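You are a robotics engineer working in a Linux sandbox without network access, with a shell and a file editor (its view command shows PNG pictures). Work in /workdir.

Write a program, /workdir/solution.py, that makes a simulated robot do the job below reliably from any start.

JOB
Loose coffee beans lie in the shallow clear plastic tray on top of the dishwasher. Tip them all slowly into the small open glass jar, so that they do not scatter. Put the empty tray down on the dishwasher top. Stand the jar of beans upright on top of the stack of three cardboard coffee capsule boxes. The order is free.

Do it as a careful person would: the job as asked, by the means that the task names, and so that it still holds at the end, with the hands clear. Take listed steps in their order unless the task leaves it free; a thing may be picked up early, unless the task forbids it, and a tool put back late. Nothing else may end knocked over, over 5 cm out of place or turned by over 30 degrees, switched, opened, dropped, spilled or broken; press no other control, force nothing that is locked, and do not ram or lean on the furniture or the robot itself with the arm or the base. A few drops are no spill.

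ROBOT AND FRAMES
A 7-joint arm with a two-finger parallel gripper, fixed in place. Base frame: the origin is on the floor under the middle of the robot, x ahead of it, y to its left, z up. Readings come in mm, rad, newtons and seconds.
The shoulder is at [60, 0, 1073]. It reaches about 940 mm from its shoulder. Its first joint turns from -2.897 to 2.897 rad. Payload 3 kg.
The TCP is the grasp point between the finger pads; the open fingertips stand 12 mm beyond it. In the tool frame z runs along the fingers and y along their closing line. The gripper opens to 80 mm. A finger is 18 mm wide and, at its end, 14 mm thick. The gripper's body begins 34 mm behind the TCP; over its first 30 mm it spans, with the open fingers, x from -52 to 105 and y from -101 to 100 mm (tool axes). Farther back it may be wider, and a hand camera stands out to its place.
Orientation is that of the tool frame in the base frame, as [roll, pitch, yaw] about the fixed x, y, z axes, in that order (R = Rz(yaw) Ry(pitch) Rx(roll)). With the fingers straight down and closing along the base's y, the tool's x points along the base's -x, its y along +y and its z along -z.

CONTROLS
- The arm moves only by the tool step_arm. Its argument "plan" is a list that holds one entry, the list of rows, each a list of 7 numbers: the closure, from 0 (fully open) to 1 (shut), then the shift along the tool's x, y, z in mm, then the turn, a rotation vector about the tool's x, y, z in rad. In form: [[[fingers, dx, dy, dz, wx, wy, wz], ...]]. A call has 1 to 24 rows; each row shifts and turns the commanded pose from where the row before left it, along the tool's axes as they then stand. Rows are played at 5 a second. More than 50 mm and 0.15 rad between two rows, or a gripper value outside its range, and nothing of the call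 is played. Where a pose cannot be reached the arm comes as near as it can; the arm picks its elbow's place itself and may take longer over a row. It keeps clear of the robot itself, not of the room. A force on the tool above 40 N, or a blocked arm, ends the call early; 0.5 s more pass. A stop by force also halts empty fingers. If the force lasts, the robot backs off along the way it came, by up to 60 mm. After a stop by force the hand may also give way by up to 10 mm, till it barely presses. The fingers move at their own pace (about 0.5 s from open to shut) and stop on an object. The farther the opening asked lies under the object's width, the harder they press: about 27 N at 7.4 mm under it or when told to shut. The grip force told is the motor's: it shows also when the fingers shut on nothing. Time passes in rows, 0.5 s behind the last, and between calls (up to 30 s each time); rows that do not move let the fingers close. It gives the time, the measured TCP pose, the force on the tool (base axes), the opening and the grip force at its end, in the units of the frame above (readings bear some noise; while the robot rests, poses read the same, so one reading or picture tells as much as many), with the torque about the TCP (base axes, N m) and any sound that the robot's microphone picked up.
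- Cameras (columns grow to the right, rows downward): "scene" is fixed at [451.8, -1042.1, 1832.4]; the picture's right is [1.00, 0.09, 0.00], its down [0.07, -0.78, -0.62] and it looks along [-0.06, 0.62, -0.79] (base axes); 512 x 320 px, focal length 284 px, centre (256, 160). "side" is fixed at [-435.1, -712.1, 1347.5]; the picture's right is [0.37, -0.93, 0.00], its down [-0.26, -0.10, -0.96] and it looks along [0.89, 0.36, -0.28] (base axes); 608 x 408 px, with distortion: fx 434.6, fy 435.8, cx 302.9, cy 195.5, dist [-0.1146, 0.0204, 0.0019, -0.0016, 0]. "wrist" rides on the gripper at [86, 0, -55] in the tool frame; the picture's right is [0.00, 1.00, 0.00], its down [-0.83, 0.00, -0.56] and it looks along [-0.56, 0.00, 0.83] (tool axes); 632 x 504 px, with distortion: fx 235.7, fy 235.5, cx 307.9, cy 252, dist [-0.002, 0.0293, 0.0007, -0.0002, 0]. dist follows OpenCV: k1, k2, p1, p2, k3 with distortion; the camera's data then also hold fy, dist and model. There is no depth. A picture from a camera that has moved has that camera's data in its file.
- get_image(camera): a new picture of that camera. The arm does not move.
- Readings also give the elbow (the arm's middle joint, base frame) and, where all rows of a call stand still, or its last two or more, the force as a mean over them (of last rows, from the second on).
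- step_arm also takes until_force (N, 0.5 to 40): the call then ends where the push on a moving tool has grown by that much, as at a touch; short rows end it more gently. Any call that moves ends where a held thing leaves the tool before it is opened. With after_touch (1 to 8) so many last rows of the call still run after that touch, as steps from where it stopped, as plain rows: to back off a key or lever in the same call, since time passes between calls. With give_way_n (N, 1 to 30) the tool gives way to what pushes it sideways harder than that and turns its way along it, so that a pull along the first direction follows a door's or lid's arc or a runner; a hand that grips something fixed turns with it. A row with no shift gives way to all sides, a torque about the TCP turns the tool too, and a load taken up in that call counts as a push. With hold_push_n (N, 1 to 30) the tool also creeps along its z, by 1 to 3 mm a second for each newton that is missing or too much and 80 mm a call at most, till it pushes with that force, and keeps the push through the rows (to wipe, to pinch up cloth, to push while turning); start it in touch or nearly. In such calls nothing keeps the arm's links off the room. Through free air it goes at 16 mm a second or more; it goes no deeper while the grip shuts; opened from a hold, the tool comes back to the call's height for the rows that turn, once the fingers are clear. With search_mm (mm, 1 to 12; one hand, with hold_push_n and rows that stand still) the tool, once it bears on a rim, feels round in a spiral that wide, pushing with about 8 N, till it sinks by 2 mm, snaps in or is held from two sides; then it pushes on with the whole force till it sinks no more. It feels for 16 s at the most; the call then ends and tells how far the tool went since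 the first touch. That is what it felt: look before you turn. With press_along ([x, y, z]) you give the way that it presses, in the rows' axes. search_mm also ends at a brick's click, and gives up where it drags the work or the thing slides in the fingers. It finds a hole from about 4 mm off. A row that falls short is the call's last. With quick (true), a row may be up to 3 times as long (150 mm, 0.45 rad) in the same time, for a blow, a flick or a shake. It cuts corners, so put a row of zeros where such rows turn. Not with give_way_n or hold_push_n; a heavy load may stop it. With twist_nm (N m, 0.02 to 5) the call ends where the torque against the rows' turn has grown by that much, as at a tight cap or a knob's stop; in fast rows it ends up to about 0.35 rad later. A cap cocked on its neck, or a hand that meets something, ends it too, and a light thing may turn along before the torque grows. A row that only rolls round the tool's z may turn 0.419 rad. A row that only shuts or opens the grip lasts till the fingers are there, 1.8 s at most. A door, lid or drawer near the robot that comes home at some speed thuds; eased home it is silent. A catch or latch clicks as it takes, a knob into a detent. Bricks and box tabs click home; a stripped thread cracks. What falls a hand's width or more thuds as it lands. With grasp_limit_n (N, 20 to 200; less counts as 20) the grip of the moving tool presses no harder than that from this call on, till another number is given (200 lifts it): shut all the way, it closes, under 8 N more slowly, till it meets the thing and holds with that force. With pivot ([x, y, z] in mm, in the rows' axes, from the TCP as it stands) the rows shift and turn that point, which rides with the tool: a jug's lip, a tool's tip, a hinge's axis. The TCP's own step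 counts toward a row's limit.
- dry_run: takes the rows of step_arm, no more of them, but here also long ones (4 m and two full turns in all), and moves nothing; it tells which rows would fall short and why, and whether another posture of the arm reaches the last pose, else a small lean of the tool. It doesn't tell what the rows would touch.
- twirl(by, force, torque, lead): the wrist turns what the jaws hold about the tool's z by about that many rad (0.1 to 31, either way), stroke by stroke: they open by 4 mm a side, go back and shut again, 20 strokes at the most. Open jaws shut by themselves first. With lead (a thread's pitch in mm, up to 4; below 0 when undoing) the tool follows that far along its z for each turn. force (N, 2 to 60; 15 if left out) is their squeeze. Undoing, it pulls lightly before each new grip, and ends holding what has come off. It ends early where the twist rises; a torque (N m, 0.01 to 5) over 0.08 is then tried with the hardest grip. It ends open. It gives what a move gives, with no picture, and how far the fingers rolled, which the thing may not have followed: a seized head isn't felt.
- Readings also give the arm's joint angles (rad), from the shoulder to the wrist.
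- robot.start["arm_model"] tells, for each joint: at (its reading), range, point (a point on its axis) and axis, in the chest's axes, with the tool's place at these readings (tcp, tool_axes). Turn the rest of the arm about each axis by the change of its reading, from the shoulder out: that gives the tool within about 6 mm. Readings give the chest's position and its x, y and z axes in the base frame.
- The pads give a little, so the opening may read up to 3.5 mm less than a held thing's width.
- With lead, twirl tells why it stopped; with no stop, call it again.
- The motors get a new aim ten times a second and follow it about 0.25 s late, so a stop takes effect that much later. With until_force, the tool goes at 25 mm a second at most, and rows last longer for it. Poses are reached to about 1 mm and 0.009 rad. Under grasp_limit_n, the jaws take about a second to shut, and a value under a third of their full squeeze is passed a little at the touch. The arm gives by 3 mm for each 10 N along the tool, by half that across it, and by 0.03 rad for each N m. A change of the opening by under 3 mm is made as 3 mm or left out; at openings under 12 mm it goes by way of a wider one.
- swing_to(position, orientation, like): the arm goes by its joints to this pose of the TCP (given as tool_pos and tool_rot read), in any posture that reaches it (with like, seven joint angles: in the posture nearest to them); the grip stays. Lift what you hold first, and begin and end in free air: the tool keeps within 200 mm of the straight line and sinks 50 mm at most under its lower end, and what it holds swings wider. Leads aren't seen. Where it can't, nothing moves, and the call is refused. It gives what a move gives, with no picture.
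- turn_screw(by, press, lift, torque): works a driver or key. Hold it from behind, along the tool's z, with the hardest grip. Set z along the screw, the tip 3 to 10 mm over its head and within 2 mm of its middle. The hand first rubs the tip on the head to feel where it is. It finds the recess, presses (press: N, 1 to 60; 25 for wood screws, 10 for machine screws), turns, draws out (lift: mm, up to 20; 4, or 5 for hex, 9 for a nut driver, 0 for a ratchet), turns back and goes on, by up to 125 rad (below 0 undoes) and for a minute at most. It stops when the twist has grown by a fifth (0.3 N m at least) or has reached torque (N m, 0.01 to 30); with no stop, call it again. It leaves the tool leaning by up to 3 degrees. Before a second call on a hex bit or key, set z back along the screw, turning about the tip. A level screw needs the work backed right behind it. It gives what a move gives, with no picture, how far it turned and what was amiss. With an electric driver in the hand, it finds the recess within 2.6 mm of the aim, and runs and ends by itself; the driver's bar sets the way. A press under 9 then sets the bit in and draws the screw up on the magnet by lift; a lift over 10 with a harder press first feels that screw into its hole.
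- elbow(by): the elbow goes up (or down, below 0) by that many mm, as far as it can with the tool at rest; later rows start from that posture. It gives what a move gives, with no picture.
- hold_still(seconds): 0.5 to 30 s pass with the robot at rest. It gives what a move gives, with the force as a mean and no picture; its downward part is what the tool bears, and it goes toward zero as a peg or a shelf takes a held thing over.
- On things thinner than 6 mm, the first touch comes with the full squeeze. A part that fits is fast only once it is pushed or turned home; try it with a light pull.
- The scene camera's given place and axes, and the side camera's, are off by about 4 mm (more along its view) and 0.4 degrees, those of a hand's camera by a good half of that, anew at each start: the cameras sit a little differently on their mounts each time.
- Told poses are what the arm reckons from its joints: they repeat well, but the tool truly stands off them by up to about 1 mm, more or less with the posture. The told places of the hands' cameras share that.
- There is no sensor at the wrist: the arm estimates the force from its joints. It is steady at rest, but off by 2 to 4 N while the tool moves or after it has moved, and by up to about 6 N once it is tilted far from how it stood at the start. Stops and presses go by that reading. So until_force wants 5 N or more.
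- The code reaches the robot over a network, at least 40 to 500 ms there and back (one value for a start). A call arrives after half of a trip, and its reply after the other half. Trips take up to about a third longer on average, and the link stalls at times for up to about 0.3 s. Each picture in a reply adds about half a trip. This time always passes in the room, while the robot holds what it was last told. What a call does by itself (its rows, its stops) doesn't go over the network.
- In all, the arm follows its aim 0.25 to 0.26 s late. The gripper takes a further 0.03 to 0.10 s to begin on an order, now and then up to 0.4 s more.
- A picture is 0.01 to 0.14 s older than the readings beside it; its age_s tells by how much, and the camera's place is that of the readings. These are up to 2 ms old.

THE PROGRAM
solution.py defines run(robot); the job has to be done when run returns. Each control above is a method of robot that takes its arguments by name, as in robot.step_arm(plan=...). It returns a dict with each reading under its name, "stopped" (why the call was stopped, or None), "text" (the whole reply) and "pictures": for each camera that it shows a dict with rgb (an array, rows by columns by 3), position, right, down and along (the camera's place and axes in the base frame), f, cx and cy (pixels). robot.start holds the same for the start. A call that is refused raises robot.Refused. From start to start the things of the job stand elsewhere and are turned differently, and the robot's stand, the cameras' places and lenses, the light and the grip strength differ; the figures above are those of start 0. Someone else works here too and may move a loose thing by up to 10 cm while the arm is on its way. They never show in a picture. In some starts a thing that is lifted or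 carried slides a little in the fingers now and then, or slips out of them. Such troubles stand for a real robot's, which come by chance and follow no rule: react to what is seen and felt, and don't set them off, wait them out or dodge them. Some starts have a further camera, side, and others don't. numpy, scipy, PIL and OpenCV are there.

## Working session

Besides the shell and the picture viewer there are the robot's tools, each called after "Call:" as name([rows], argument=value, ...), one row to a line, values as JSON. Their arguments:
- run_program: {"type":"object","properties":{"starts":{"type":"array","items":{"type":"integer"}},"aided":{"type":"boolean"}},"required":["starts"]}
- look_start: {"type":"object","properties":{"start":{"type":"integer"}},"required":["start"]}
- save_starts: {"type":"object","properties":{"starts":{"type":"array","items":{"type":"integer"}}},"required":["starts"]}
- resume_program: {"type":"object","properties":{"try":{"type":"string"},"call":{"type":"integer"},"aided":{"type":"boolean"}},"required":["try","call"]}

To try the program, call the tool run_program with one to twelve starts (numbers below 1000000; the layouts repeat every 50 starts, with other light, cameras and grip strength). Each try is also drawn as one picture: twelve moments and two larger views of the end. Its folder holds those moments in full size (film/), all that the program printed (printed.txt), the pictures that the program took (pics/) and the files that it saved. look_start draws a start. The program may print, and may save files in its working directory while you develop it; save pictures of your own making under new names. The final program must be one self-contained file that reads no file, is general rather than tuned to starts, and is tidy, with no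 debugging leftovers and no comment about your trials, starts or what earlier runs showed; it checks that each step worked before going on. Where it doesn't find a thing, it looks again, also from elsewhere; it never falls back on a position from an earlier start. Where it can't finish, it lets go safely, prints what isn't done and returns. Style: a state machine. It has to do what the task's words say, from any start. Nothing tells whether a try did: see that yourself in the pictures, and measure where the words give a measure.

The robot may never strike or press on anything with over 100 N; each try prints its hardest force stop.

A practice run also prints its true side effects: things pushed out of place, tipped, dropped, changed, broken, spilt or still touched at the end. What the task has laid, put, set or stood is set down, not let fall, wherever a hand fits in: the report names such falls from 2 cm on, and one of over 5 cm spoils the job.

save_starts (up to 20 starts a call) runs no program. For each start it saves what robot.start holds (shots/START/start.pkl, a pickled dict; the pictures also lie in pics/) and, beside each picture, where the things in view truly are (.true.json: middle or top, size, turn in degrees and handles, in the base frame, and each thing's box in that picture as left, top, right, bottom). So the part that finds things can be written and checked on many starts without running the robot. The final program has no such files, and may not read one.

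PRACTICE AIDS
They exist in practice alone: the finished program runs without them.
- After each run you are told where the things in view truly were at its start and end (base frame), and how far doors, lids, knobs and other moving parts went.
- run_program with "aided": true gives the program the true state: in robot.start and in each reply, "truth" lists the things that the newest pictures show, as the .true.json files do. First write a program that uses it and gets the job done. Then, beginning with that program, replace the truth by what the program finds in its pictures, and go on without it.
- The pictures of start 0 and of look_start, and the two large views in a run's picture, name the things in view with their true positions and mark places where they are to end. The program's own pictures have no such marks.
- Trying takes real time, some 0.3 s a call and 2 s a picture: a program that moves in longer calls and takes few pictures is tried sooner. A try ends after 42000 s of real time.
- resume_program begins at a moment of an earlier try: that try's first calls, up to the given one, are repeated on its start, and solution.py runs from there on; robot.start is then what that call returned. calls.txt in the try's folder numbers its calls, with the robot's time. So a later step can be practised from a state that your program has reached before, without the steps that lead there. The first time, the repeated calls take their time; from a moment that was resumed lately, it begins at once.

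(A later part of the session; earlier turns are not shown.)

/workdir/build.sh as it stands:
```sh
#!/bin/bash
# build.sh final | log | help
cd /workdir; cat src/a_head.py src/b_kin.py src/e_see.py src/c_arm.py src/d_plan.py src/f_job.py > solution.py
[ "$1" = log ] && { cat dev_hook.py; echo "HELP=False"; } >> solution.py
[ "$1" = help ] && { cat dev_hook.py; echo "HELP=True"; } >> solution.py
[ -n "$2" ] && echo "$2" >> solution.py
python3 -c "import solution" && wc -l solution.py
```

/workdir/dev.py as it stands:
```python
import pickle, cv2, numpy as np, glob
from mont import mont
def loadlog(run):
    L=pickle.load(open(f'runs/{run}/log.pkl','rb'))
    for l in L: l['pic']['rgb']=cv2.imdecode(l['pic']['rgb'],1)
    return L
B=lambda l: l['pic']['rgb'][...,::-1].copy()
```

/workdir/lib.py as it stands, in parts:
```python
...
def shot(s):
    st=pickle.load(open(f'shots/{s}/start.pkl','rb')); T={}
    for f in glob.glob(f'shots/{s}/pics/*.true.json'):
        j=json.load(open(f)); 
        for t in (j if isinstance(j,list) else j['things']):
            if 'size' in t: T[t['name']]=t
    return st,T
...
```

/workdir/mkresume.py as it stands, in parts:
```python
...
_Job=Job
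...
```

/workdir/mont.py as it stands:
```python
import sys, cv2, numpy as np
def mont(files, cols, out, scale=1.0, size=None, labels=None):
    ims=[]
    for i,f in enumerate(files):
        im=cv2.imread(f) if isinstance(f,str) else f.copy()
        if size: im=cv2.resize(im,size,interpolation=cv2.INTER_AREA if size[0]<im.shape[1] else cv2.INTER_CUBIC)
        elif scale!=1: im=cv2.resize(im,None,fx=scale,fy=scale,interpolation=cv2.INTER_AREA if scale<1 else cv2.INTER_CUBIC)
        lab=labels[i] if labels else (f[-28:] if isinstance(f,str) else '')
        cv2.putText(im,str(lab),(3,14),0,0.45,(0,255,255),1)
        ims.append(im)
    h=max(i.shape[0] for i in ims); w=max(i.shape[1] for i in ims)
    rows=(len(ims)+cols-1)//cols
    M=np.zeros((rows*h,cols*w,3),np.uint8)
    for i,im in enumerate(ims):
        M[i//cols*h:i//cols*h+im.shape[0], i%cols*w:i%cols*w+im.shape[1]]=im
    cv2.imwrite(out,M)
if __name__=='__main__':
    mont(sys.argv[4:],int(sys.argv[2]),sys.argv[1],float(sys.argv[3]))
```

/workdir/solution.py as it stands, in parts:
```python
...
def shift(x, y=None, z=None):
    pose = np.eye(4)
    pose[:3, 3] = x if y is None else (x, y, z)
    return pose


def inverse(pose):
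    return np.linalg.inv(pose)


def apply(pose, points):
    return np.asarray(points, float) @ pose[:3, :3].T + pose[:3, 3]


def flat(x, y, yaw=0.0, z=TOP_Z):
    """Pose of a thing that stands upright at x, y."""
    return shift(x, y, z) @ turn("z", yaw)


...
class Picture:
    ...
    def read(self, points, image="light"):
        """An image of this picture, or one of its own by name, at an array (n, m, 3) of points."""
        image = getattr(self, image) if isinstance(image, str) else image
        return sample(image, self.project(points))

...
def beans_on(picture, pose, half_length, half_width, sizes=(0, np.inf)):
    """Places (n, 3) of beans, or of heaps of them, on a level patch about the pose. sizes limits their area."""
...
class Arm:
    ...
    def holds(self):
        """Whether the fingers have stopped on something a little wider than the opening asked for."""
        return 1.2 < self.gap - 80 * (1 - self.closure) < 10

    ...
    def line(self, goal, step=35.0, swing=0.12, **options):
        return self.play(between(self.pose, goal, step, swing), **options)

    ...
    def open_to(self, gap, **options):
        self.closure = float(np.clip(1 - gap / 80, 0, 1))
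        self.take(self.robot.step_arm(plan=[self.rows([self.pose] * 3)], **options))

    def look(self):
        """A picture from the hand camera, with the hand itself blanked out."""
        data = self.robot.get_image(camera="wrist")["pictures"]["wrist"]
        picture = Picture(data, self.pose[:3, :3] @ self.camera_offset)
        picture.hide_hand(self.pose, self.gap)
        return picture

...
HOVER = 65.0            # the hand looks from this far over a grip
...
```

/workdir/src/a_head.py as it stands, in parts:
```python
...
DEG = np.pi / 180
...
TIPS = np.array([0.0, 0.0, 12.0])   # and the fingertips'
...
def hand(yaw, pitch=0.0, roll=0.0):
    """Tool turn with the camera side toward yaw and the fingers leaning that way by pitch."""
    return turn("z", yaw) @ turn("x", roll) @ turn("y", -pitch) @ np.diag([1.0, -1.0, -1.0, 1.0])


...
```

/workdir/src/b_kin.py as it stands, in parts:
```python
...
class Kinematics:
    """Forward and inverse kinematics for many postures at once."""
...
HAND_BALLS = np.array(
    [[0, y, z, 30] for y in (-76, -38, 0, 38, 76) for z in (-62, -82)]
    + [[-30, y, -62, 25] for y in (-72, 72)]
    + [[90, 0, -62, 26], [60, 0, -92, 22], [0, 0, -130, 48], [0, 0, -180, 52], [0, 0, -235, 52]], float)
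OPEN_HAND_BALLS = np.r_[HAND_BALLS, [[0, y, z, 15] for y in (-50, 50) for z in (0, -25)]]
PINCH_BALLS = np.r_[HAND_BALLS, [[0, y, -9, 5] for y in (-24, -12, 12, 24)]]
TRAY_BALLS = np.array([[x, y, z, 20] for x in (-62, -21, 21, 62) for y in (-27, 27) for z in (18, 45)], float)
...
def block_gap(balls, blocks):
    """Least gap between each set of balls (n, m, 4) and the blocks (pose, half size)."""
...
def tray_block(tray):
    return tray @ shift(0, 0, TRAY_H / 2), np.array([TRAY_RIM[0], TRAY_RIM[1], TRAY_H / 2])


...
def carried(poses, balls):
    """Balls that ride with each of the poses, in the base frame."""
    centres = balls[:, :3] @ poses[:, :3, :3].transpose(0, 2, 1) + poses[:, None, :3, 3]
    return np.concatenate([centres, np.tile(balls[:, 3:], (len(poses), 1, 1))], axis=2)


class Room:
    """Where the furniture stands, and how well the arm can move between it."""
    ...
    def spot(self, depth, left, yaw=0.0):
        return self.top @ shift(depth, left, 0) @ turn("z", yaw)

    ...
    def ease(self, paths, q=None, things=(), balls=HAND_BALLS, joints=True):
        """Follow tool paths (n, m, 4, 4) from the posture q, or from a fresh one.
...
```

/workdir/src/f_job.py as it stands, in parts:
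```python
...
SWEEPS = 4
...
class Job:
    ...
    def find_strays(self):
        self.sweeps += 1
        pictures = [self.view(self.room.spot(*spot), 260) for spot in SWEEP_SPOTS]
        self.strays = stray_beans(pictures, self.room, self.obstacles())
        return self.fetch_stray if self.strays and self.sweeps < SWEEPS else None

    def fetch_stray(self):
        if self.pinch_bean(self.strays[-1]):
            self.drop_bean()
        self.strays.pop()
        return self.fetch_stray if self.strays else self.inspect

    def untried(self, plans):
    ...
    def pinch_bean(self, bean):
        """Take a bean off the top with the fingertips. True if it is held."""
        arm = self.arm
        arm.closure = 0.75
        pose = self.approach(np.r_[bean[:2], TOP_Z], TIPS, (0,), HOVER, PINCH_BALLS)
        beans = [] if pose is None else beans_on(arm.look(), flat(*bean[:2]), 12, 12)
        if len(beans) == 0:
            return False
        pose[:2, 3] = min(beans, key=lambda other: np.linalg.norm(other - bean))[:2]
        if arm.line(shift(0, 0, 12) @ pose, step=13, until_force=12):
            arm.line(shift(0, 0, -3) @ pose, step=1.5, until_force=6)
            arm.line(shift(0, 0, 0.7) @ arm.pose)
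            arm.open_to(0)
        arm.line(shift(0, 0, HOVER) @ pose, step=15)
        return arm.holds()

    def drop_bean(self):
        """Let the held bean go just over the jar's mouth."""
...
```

Call:
resume_program(try="024_start78", call=208, aided=true)

```text
start 78: the program ran to its end; ended at 558 s after 72 calls; force stops 0; side effects: none; picture: runs/025_start78/film.png
truly, at the start (base frame, mm): food box middle [299.0, -599.0, 880.0], turned -62.0 degrees; yoghurt jar middle [304.0, -440.0, 885.0], turned 65.0 degrees; dishwasher top top [335.0, -540.0, 850.0], turned -90.0 degrees; sealed box of medium roast capsules middle [738.0, -317.0, 1072.0], turned -90.0 degrees
truly, at the end (base frame, mm): food box middle [349.0, -641.0, 880.0], turned -120.0 degrees; yoghurt jar middle [719.0, -316.0, 1152.0], turned 59.0 degrees; dishwasher top top [335.0, -540.0, 850.0], turned -90.0 degrees; sealed box of medium roast capsules middle [738.0, -317.0, 1072.0], turned -90.0 degrees; dishwasher start button middle [213.0, -368.0, 792.0], slid to -0.0 (shut 0.0, open 3.0); dishwasher programme dial middle [206.0, -318.0, 790.0], turned to 0.0 degrees (shut 0.0, open 120.0); kettle switch middle [502.0, -657.0, 888.0], turned to 0.0 degrees (shut 0.0, open 14.0); capsule lid middle [550.0, -542.0, 1099.0], turned to -0.0 degrees (shut 0.0, open 85.0); coffee machine middle [619.0, -551.0, 973.0], turned -97.0 degrees; glass kettle middle [551.0, -711.0, 973.0], turned 132.0 degrees; kettle base middle [575.0, -738.0, 861.0], turned 132.0 degrees; kettle lid middle [573.0, -736.0, 1074.0], turned to -0.0 degrees (shut 0.0, open 82.0); sealed box of dark roast capsules middle [738.0, -317.0, 894.0], turned -89.0 degrees; coffee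 machine water tank middle [734.0, -565.0, 977.0], turned -90.0 degrees; sealed box of mild roast capsules middle [738.0, -319.0, 983.0], turned -89.0 degrees; water tank lid middle [734.0, -565.0, 1093.0], turned -90.0 degrees
truly, parts that move: capsule lid turns from 0 (shut) to 85 (open) degrees: -0 at the start, -0 to -0 on the way, -0 at the end; coffee machine power button slides from 0 (shut) to 3 (open) mm: -0 at the start, -0 to -0 on the way, -0 at the end; coffee machine espresso button slides from 0 (shut) to 3 (open) mm: -0 at the start, -0 to -0 on the way, -0 at the end; coffee machine lungo button slides from 0 (shut) to 3 (open) mm: -0 at the start, -0 to -0 on the way, -0 at the end; kettle lid turns from 0 (shut) to 82 (open) degrees: -0 at the start, -0 to -0 on the way, -0 at the end; kettle switch turns from 0 (shut) to 14 (open) degrees: 0 at the start, 0 to 0 on the way, 0 at the end; dishwasher start button slides from 0 (shut) to 3 (open) mm: -0 at the start, -0 to -0 on the way, -0 at the end; dishwasher programme dial turns from 0 (shut) to 120 (open) degrees: 0 at the start, 0 to 0 on the way, 0 at the end
6 0.7 {} [ 350. -433.] (5.6, 0.1) 5.6 0.3 9
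5 0.3 {} [ 351. -432.] (5.6, 0.5) 5.6 0.7 21
4 0.7 {} [ 351. -431.] (5.3, 0.4) 5.3 0.3 33
3 0.7 {} [ 352. -431.] (3.1, 1.1) 3.1 1.2 45
0 0.7 {'grasp_limit_n': 20} [ 352. -431.] (0.0, 4.7) 0.0 5.5 57
0 0.2 {'grasp_limit_n': 20} [ 391. -428.] (0.0, 4.8) 0.0 5.4 69
```

```bash
cd /workdir && python3 - <<'E'
from lib import *
L=[l for l in loadlog('025_start78') if l['cam']=='wrist' and l['call']>0]
print(len(L))
ims=[cv2.resize(l['pic']['rgb'][255:375,248:368,::-1],None,fx=2.4,fy=2.4,interpolation=cv2.INTER_CUBIC) for l in L]
cv2.imwrite('v/a.png',np.vstack([np.hstack(ims[k::4]) for k in (1,2,3)]))
E
```

```text
24
```

View /workdir/v/a.png

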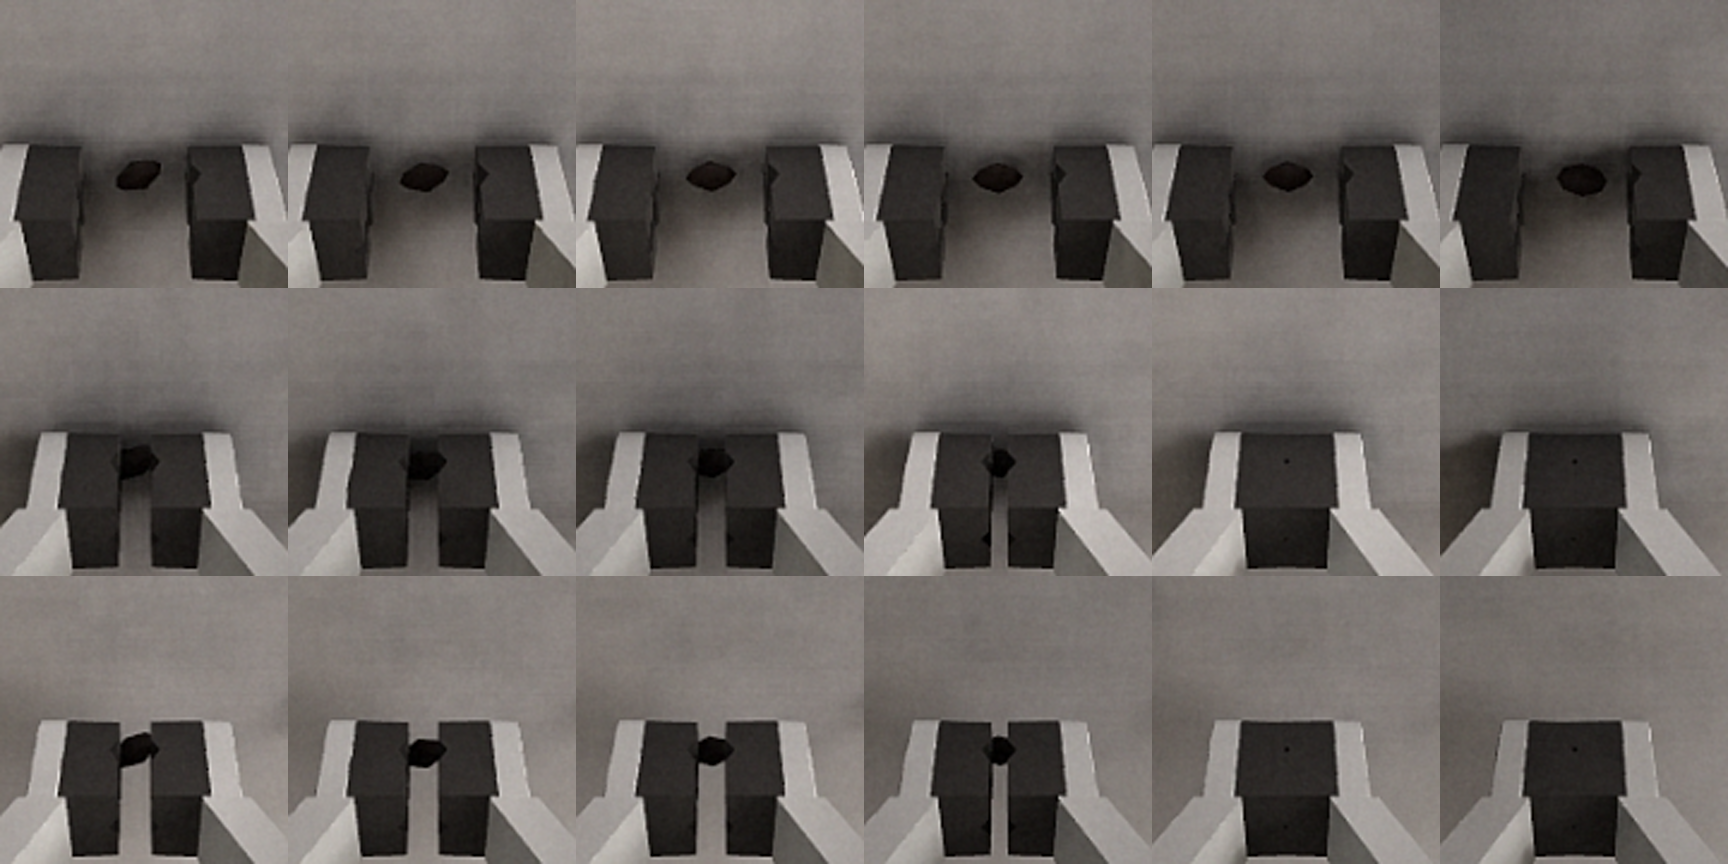

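```bash
cd /workdir && python3 - <<'E'
def sub(p,a,b):
    s=open(p).read(); assert s.count(a)==1,(p,a,s.count(a)); open(p,'w').write(s.replace(a,b))
J='src/f_job.py'
sub(J,'''        """Take a bean off the top with the fingertips. True if it is held."""''','''        """Take a bean with the fingertips, lightly. True if it has left the top."""''')
sub(J,'''            arm.open_to(0)
        arm.line(shift(0, 0, HOVER) @ pose, step=15)
        return arm.holds()
''','''            arm.open_to(4)
        arm.line(shift(0, 0, HOVER) @ pose, step=15)
        return len(beans_on(arm.look(), flat(*pose[:2, 3]), 5, 5)) == 0
''')
E
python3 mkresume.py 024_start78 205 "s.hints={TRAY:s.places[TRAY],JAR:s.places[JAR]}; s.jar_raised=True; s.has_beans={TRAY:False,JAR:True}" && cat >> solution.py <<'X'
    def find_strays(s):
        r=_Job.find_strays(s); print(' strays',SPY.n,np.round(apply(inverse(s.room.top),np.reshape(s.strays,(-1,3)))[:,:2]).astype(int).tolist()); return r
    def pinch_bean(s,b):
        r=_Job.pinch_bean(s,b); print(' pinch',SPY.n,r,s.arm.gap); return r
X
```

```text
1552 solution.py
```

Call:
resume_program(try="024_start78", call=208, aided=true)

```text
start 78: the program ran to its end; ended at 666 s after 107 calls; force stops 0; side effects: none; picture: runs/026_start78/film.png
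truly, at the start (base frame, mm): food box middle [299.0, -599.0, 880.0], turned -62.0 degrees; yoghurt jar middle [304.0, -440.0, 885.0], turned 65.0 degrees; dishwasher top top [335.0, -540.0, 850.0], turned -90.0 degrees; sealed box of medium roast capsules middle [738.0, -317.0, 1072.0], turned -90.0 degrees
truly, at the end (base frame, mm): food box middle [349.0, -641.0, 880.0], turned -120.0 degrees; yoghurt jar middle [719.0, -316.0, 1152.0], turned 59.0 degrees; dishwasher top top [335.0, -540.0, 850.0], turned -90.0 degrees; sealed box of medium roast capsules middle [738.0, -317.0, 1072.0], turned -90.0 degrees; kettle switch middle [502.0, -657.0, 888.0], turned to 0.0 degrees (shut 0.0, open 14.0); capsule lid middle [550.0, -542.0, 1099.0], turned to -0.0 degrees (shut 0.0, open 85.0); kettle lid middle [573.0, -736.0, 1074.0], turned to -0.0 degrees (shut 0.0, open 82.0); glass kettle middle [551.0, -711.0, 973.0], turned 132.0 degrees; coffee machine middle [619.0, -551.0, 973.0], turned -97.0 degrees; kettle base middle [575.0, -738.0, 861.0], turned 132.0 degrees; dishwasher start button middle [213.0, -368.0, 792.0], slid to -0.0 (shut 0.0, open 3.0); dishwasher programme dial middle [206.0, -318.0, 790.0], turned to 0.0 degrees (shut 0.0, open 120.0); water tank lid middle [734.0, -565.0, 1093.0], turned -90.0 degrees; coffee machine water tank middle [734.0, -565.0, 977.0], turned -90.0 degrees
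truly, parts that move: dishwasher start button slides from 0 (shut) to 3 (open) mm: -0 at the start, -0 to -0 on the way, -0 at the end; dishwasher programme dial turns from 0 (shut) to 120 (open) degrees: 0 at the start, 0 to 0 on the way, 0 at the end; kettle switch turns from 0 (shut) to 14 (open) degrees: 0 at the start, 0 to 0 on the way, 0 at the end; capsule lid turns from 0 (shut) to 85 (open) degrees: -0 at the start, -0 to -0 on the way, -0 at the end; kettle lid turns from 0 (shut) to 82 (open) degrees: -0 at the start, -0 to -0 on the way, -0 at the end; coffee machine power button slides from 0 (shut) to 3 (open) mm: -0 at the start, -0 to -0 on the way, -0 at the end; coffee machine espresso button slides from 0 (shut) to 3 (open) mm: -0 at the start, -0 to -0 on the way, -0 at the end; coffee machine lungo button slides from 0 (shut) to 3 (open) mm: -0 at the start, -0 to -0 on the way, -0 at the end
 strays 22 [[86, 97], [134, 105], [164, 53]]
 pinch 22 False 80.0
 pinch 30 True 3.7
 pinch 44 True 3.7
 strays 63 [[164, 53]]
 pinch 63 False 19.8
 strays 85 [[164, 53]]
 pinch 85 False 19.8
 strays 107 [[164, 52]]
not done: the beans are not all in the jar
```

```bash
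cd /workdir && python3 - <<'E'
def sub(p,a,b):
    s=open(p).read(); assert s.count(a)==1,(p,a,s.count(a)); open(p,'w').write(s.replace(a,b))
J='src/f_job.py'
sub(J,'''        return self.fetch_stray if self.strays and self.sweeps < SWEEPS else None

    def fetch_stray(self):
        if self.pinch_bean(self.strays[-1]):
            self.drop_bean()
        self.strays.pop()
        return self.fetch_stray if self.strays else self.inspect
''','''        return self.fetch_strays if self.strays and self.sweeps < SWEEPS else None

    def fetch_strays(self):
        following = None
        for bean in self.strays:
            if self.pinch_bean(bean):
                self.drop_bean()
                following = self.inspect
        return following
''')
E
python3 - <<'E'
from lib import *
L=loadlog('026_start78'); l=L[-1]; st,_=shot(28); kin=Kinematics(st); room=Room(kin,l['top']); things=[tray_block(l['places']['tray'])]
print(apply(inverse(room.top),l['places']['tray'][:3,3]))
def best(u,v,pitch,show=False):
    place=room.spot(u,v)[:3,3]
    poses=np.array([shift(place)@hand(y*DEG,pitch*DEG)@shift(-TIPS) for y in range(0,360,15)])
    m,q=room.ease(np.stack([shift(0,0,HOVER)@poses,poses],1),None,things,PINCH_BALLS)
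    if show: print(pitch,np.round(m,1), np.round(block_gap(carried(poses,PINCH_BALLS),things+room.appliances)))
    return m.max()
for p in (0,15): best(164,53,p,True)
for u in (30,80,130,180,230,300,400): print(u,' '.join('%.1f/%.1f'%(best(u,v,0),best(u,v,20)) for v in (-200,0,50,100,150,200,280,380)))
E
```

```text
[ 133.73 -101.69    0.  ]
0 [-0.7 -0.5 -0.4 -0.   0.4  0.4  0.4  0.4 -0.1 -0.5 -0.6 -0.7 -0.7 -0.4  0.1  0.3 -0.5 -0.5 -0.5 -0.5  0.  -0.  -0.6 -0.7] [-17. -12. -10.  -0.  10.   9.   9.  10.  -4. -12. -15. -17. -17. -10.   3.   7. -11. -13. -13. -12.   1.  -0. -15. -17.]
15 [-0.8 -0.9 -0.9 -0.8 -0.2  0.3  0.2 -0.  -0.9 -0.9 -0.9 -0.9 -1.  -0.6  0.1  0.1  0.1  0.3  0.3  0.6  0.6  0.6 -0.1 -0.7] [-20. -22. -22. -20.  -4.   7.   4.  -1. -22. -22. -22. -23. -24. -14.   1.   4.   4.   6.   7.  14.  23.  16.  -2. -18.]
30 0.6/0.6 0.6/0.6 0.6/0.6 0.6/0.6 0.6/0.6 0.6/0.6 0.4/0.6 -47.8/0.3
80 0.1/0.2 0.6/0.6 0.6/0.6 0.6/0.6 0.6/0.6 0.6/0.6 0.6/0.6 0.1/0.6
130 -0.6/-0.9 -0.5/0.3 0.6/0.6 0.6/0.6 0.6/0.6 0.6/0.6 0.6/0.6 0.6/0.6
180 -2.8/-0.5 -0.2/-0.1 0.3/0.6 0.6/0.6 0.6/0.6 0.6/0.6 0.6/0.6 0.6/0.6
230 -24.6/-1.3 -1.1/-1.0 -1.1/-0.2 0.3/0.6 0.6/0.6 0.6/0.6 0.6/0.6 0.6/0.6
300 -78.4/-2.8 -2.9/-2.1 -2.6/-1.5 -0.6/-0.5 0.6/0.6 0.6/0.6 0.6/0.6 0.6/0.6
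400 -542.5/-87.6 -4.6/-2.8 -2.7/-3.2 -0.7/-1.2 0.4/0.2 0.3/0.2 0.4/0.6 0.6/0.6
```

```bash
cd /workdir && python3 - <<'E'
def sub(p,a,b):
    s=open(p).read(); assert s.count(a)==1,(p,a,s.count(a)); open(p,'w').write(s.replace(a,b))
sub('src/b_kin.py','np.r_[HAND_BALLS, [[0, y, -9, 5] for y in (-24, -12, 12, 24)]]','np.r_[HAND_BALLS - [0, 0, 0, 8], [[0, y, -12, 5] for y in (-24, -12, 12, 24)]]')
E
./build.sh log "SETBACKS=8"
```

```text
1554 solution.py
```

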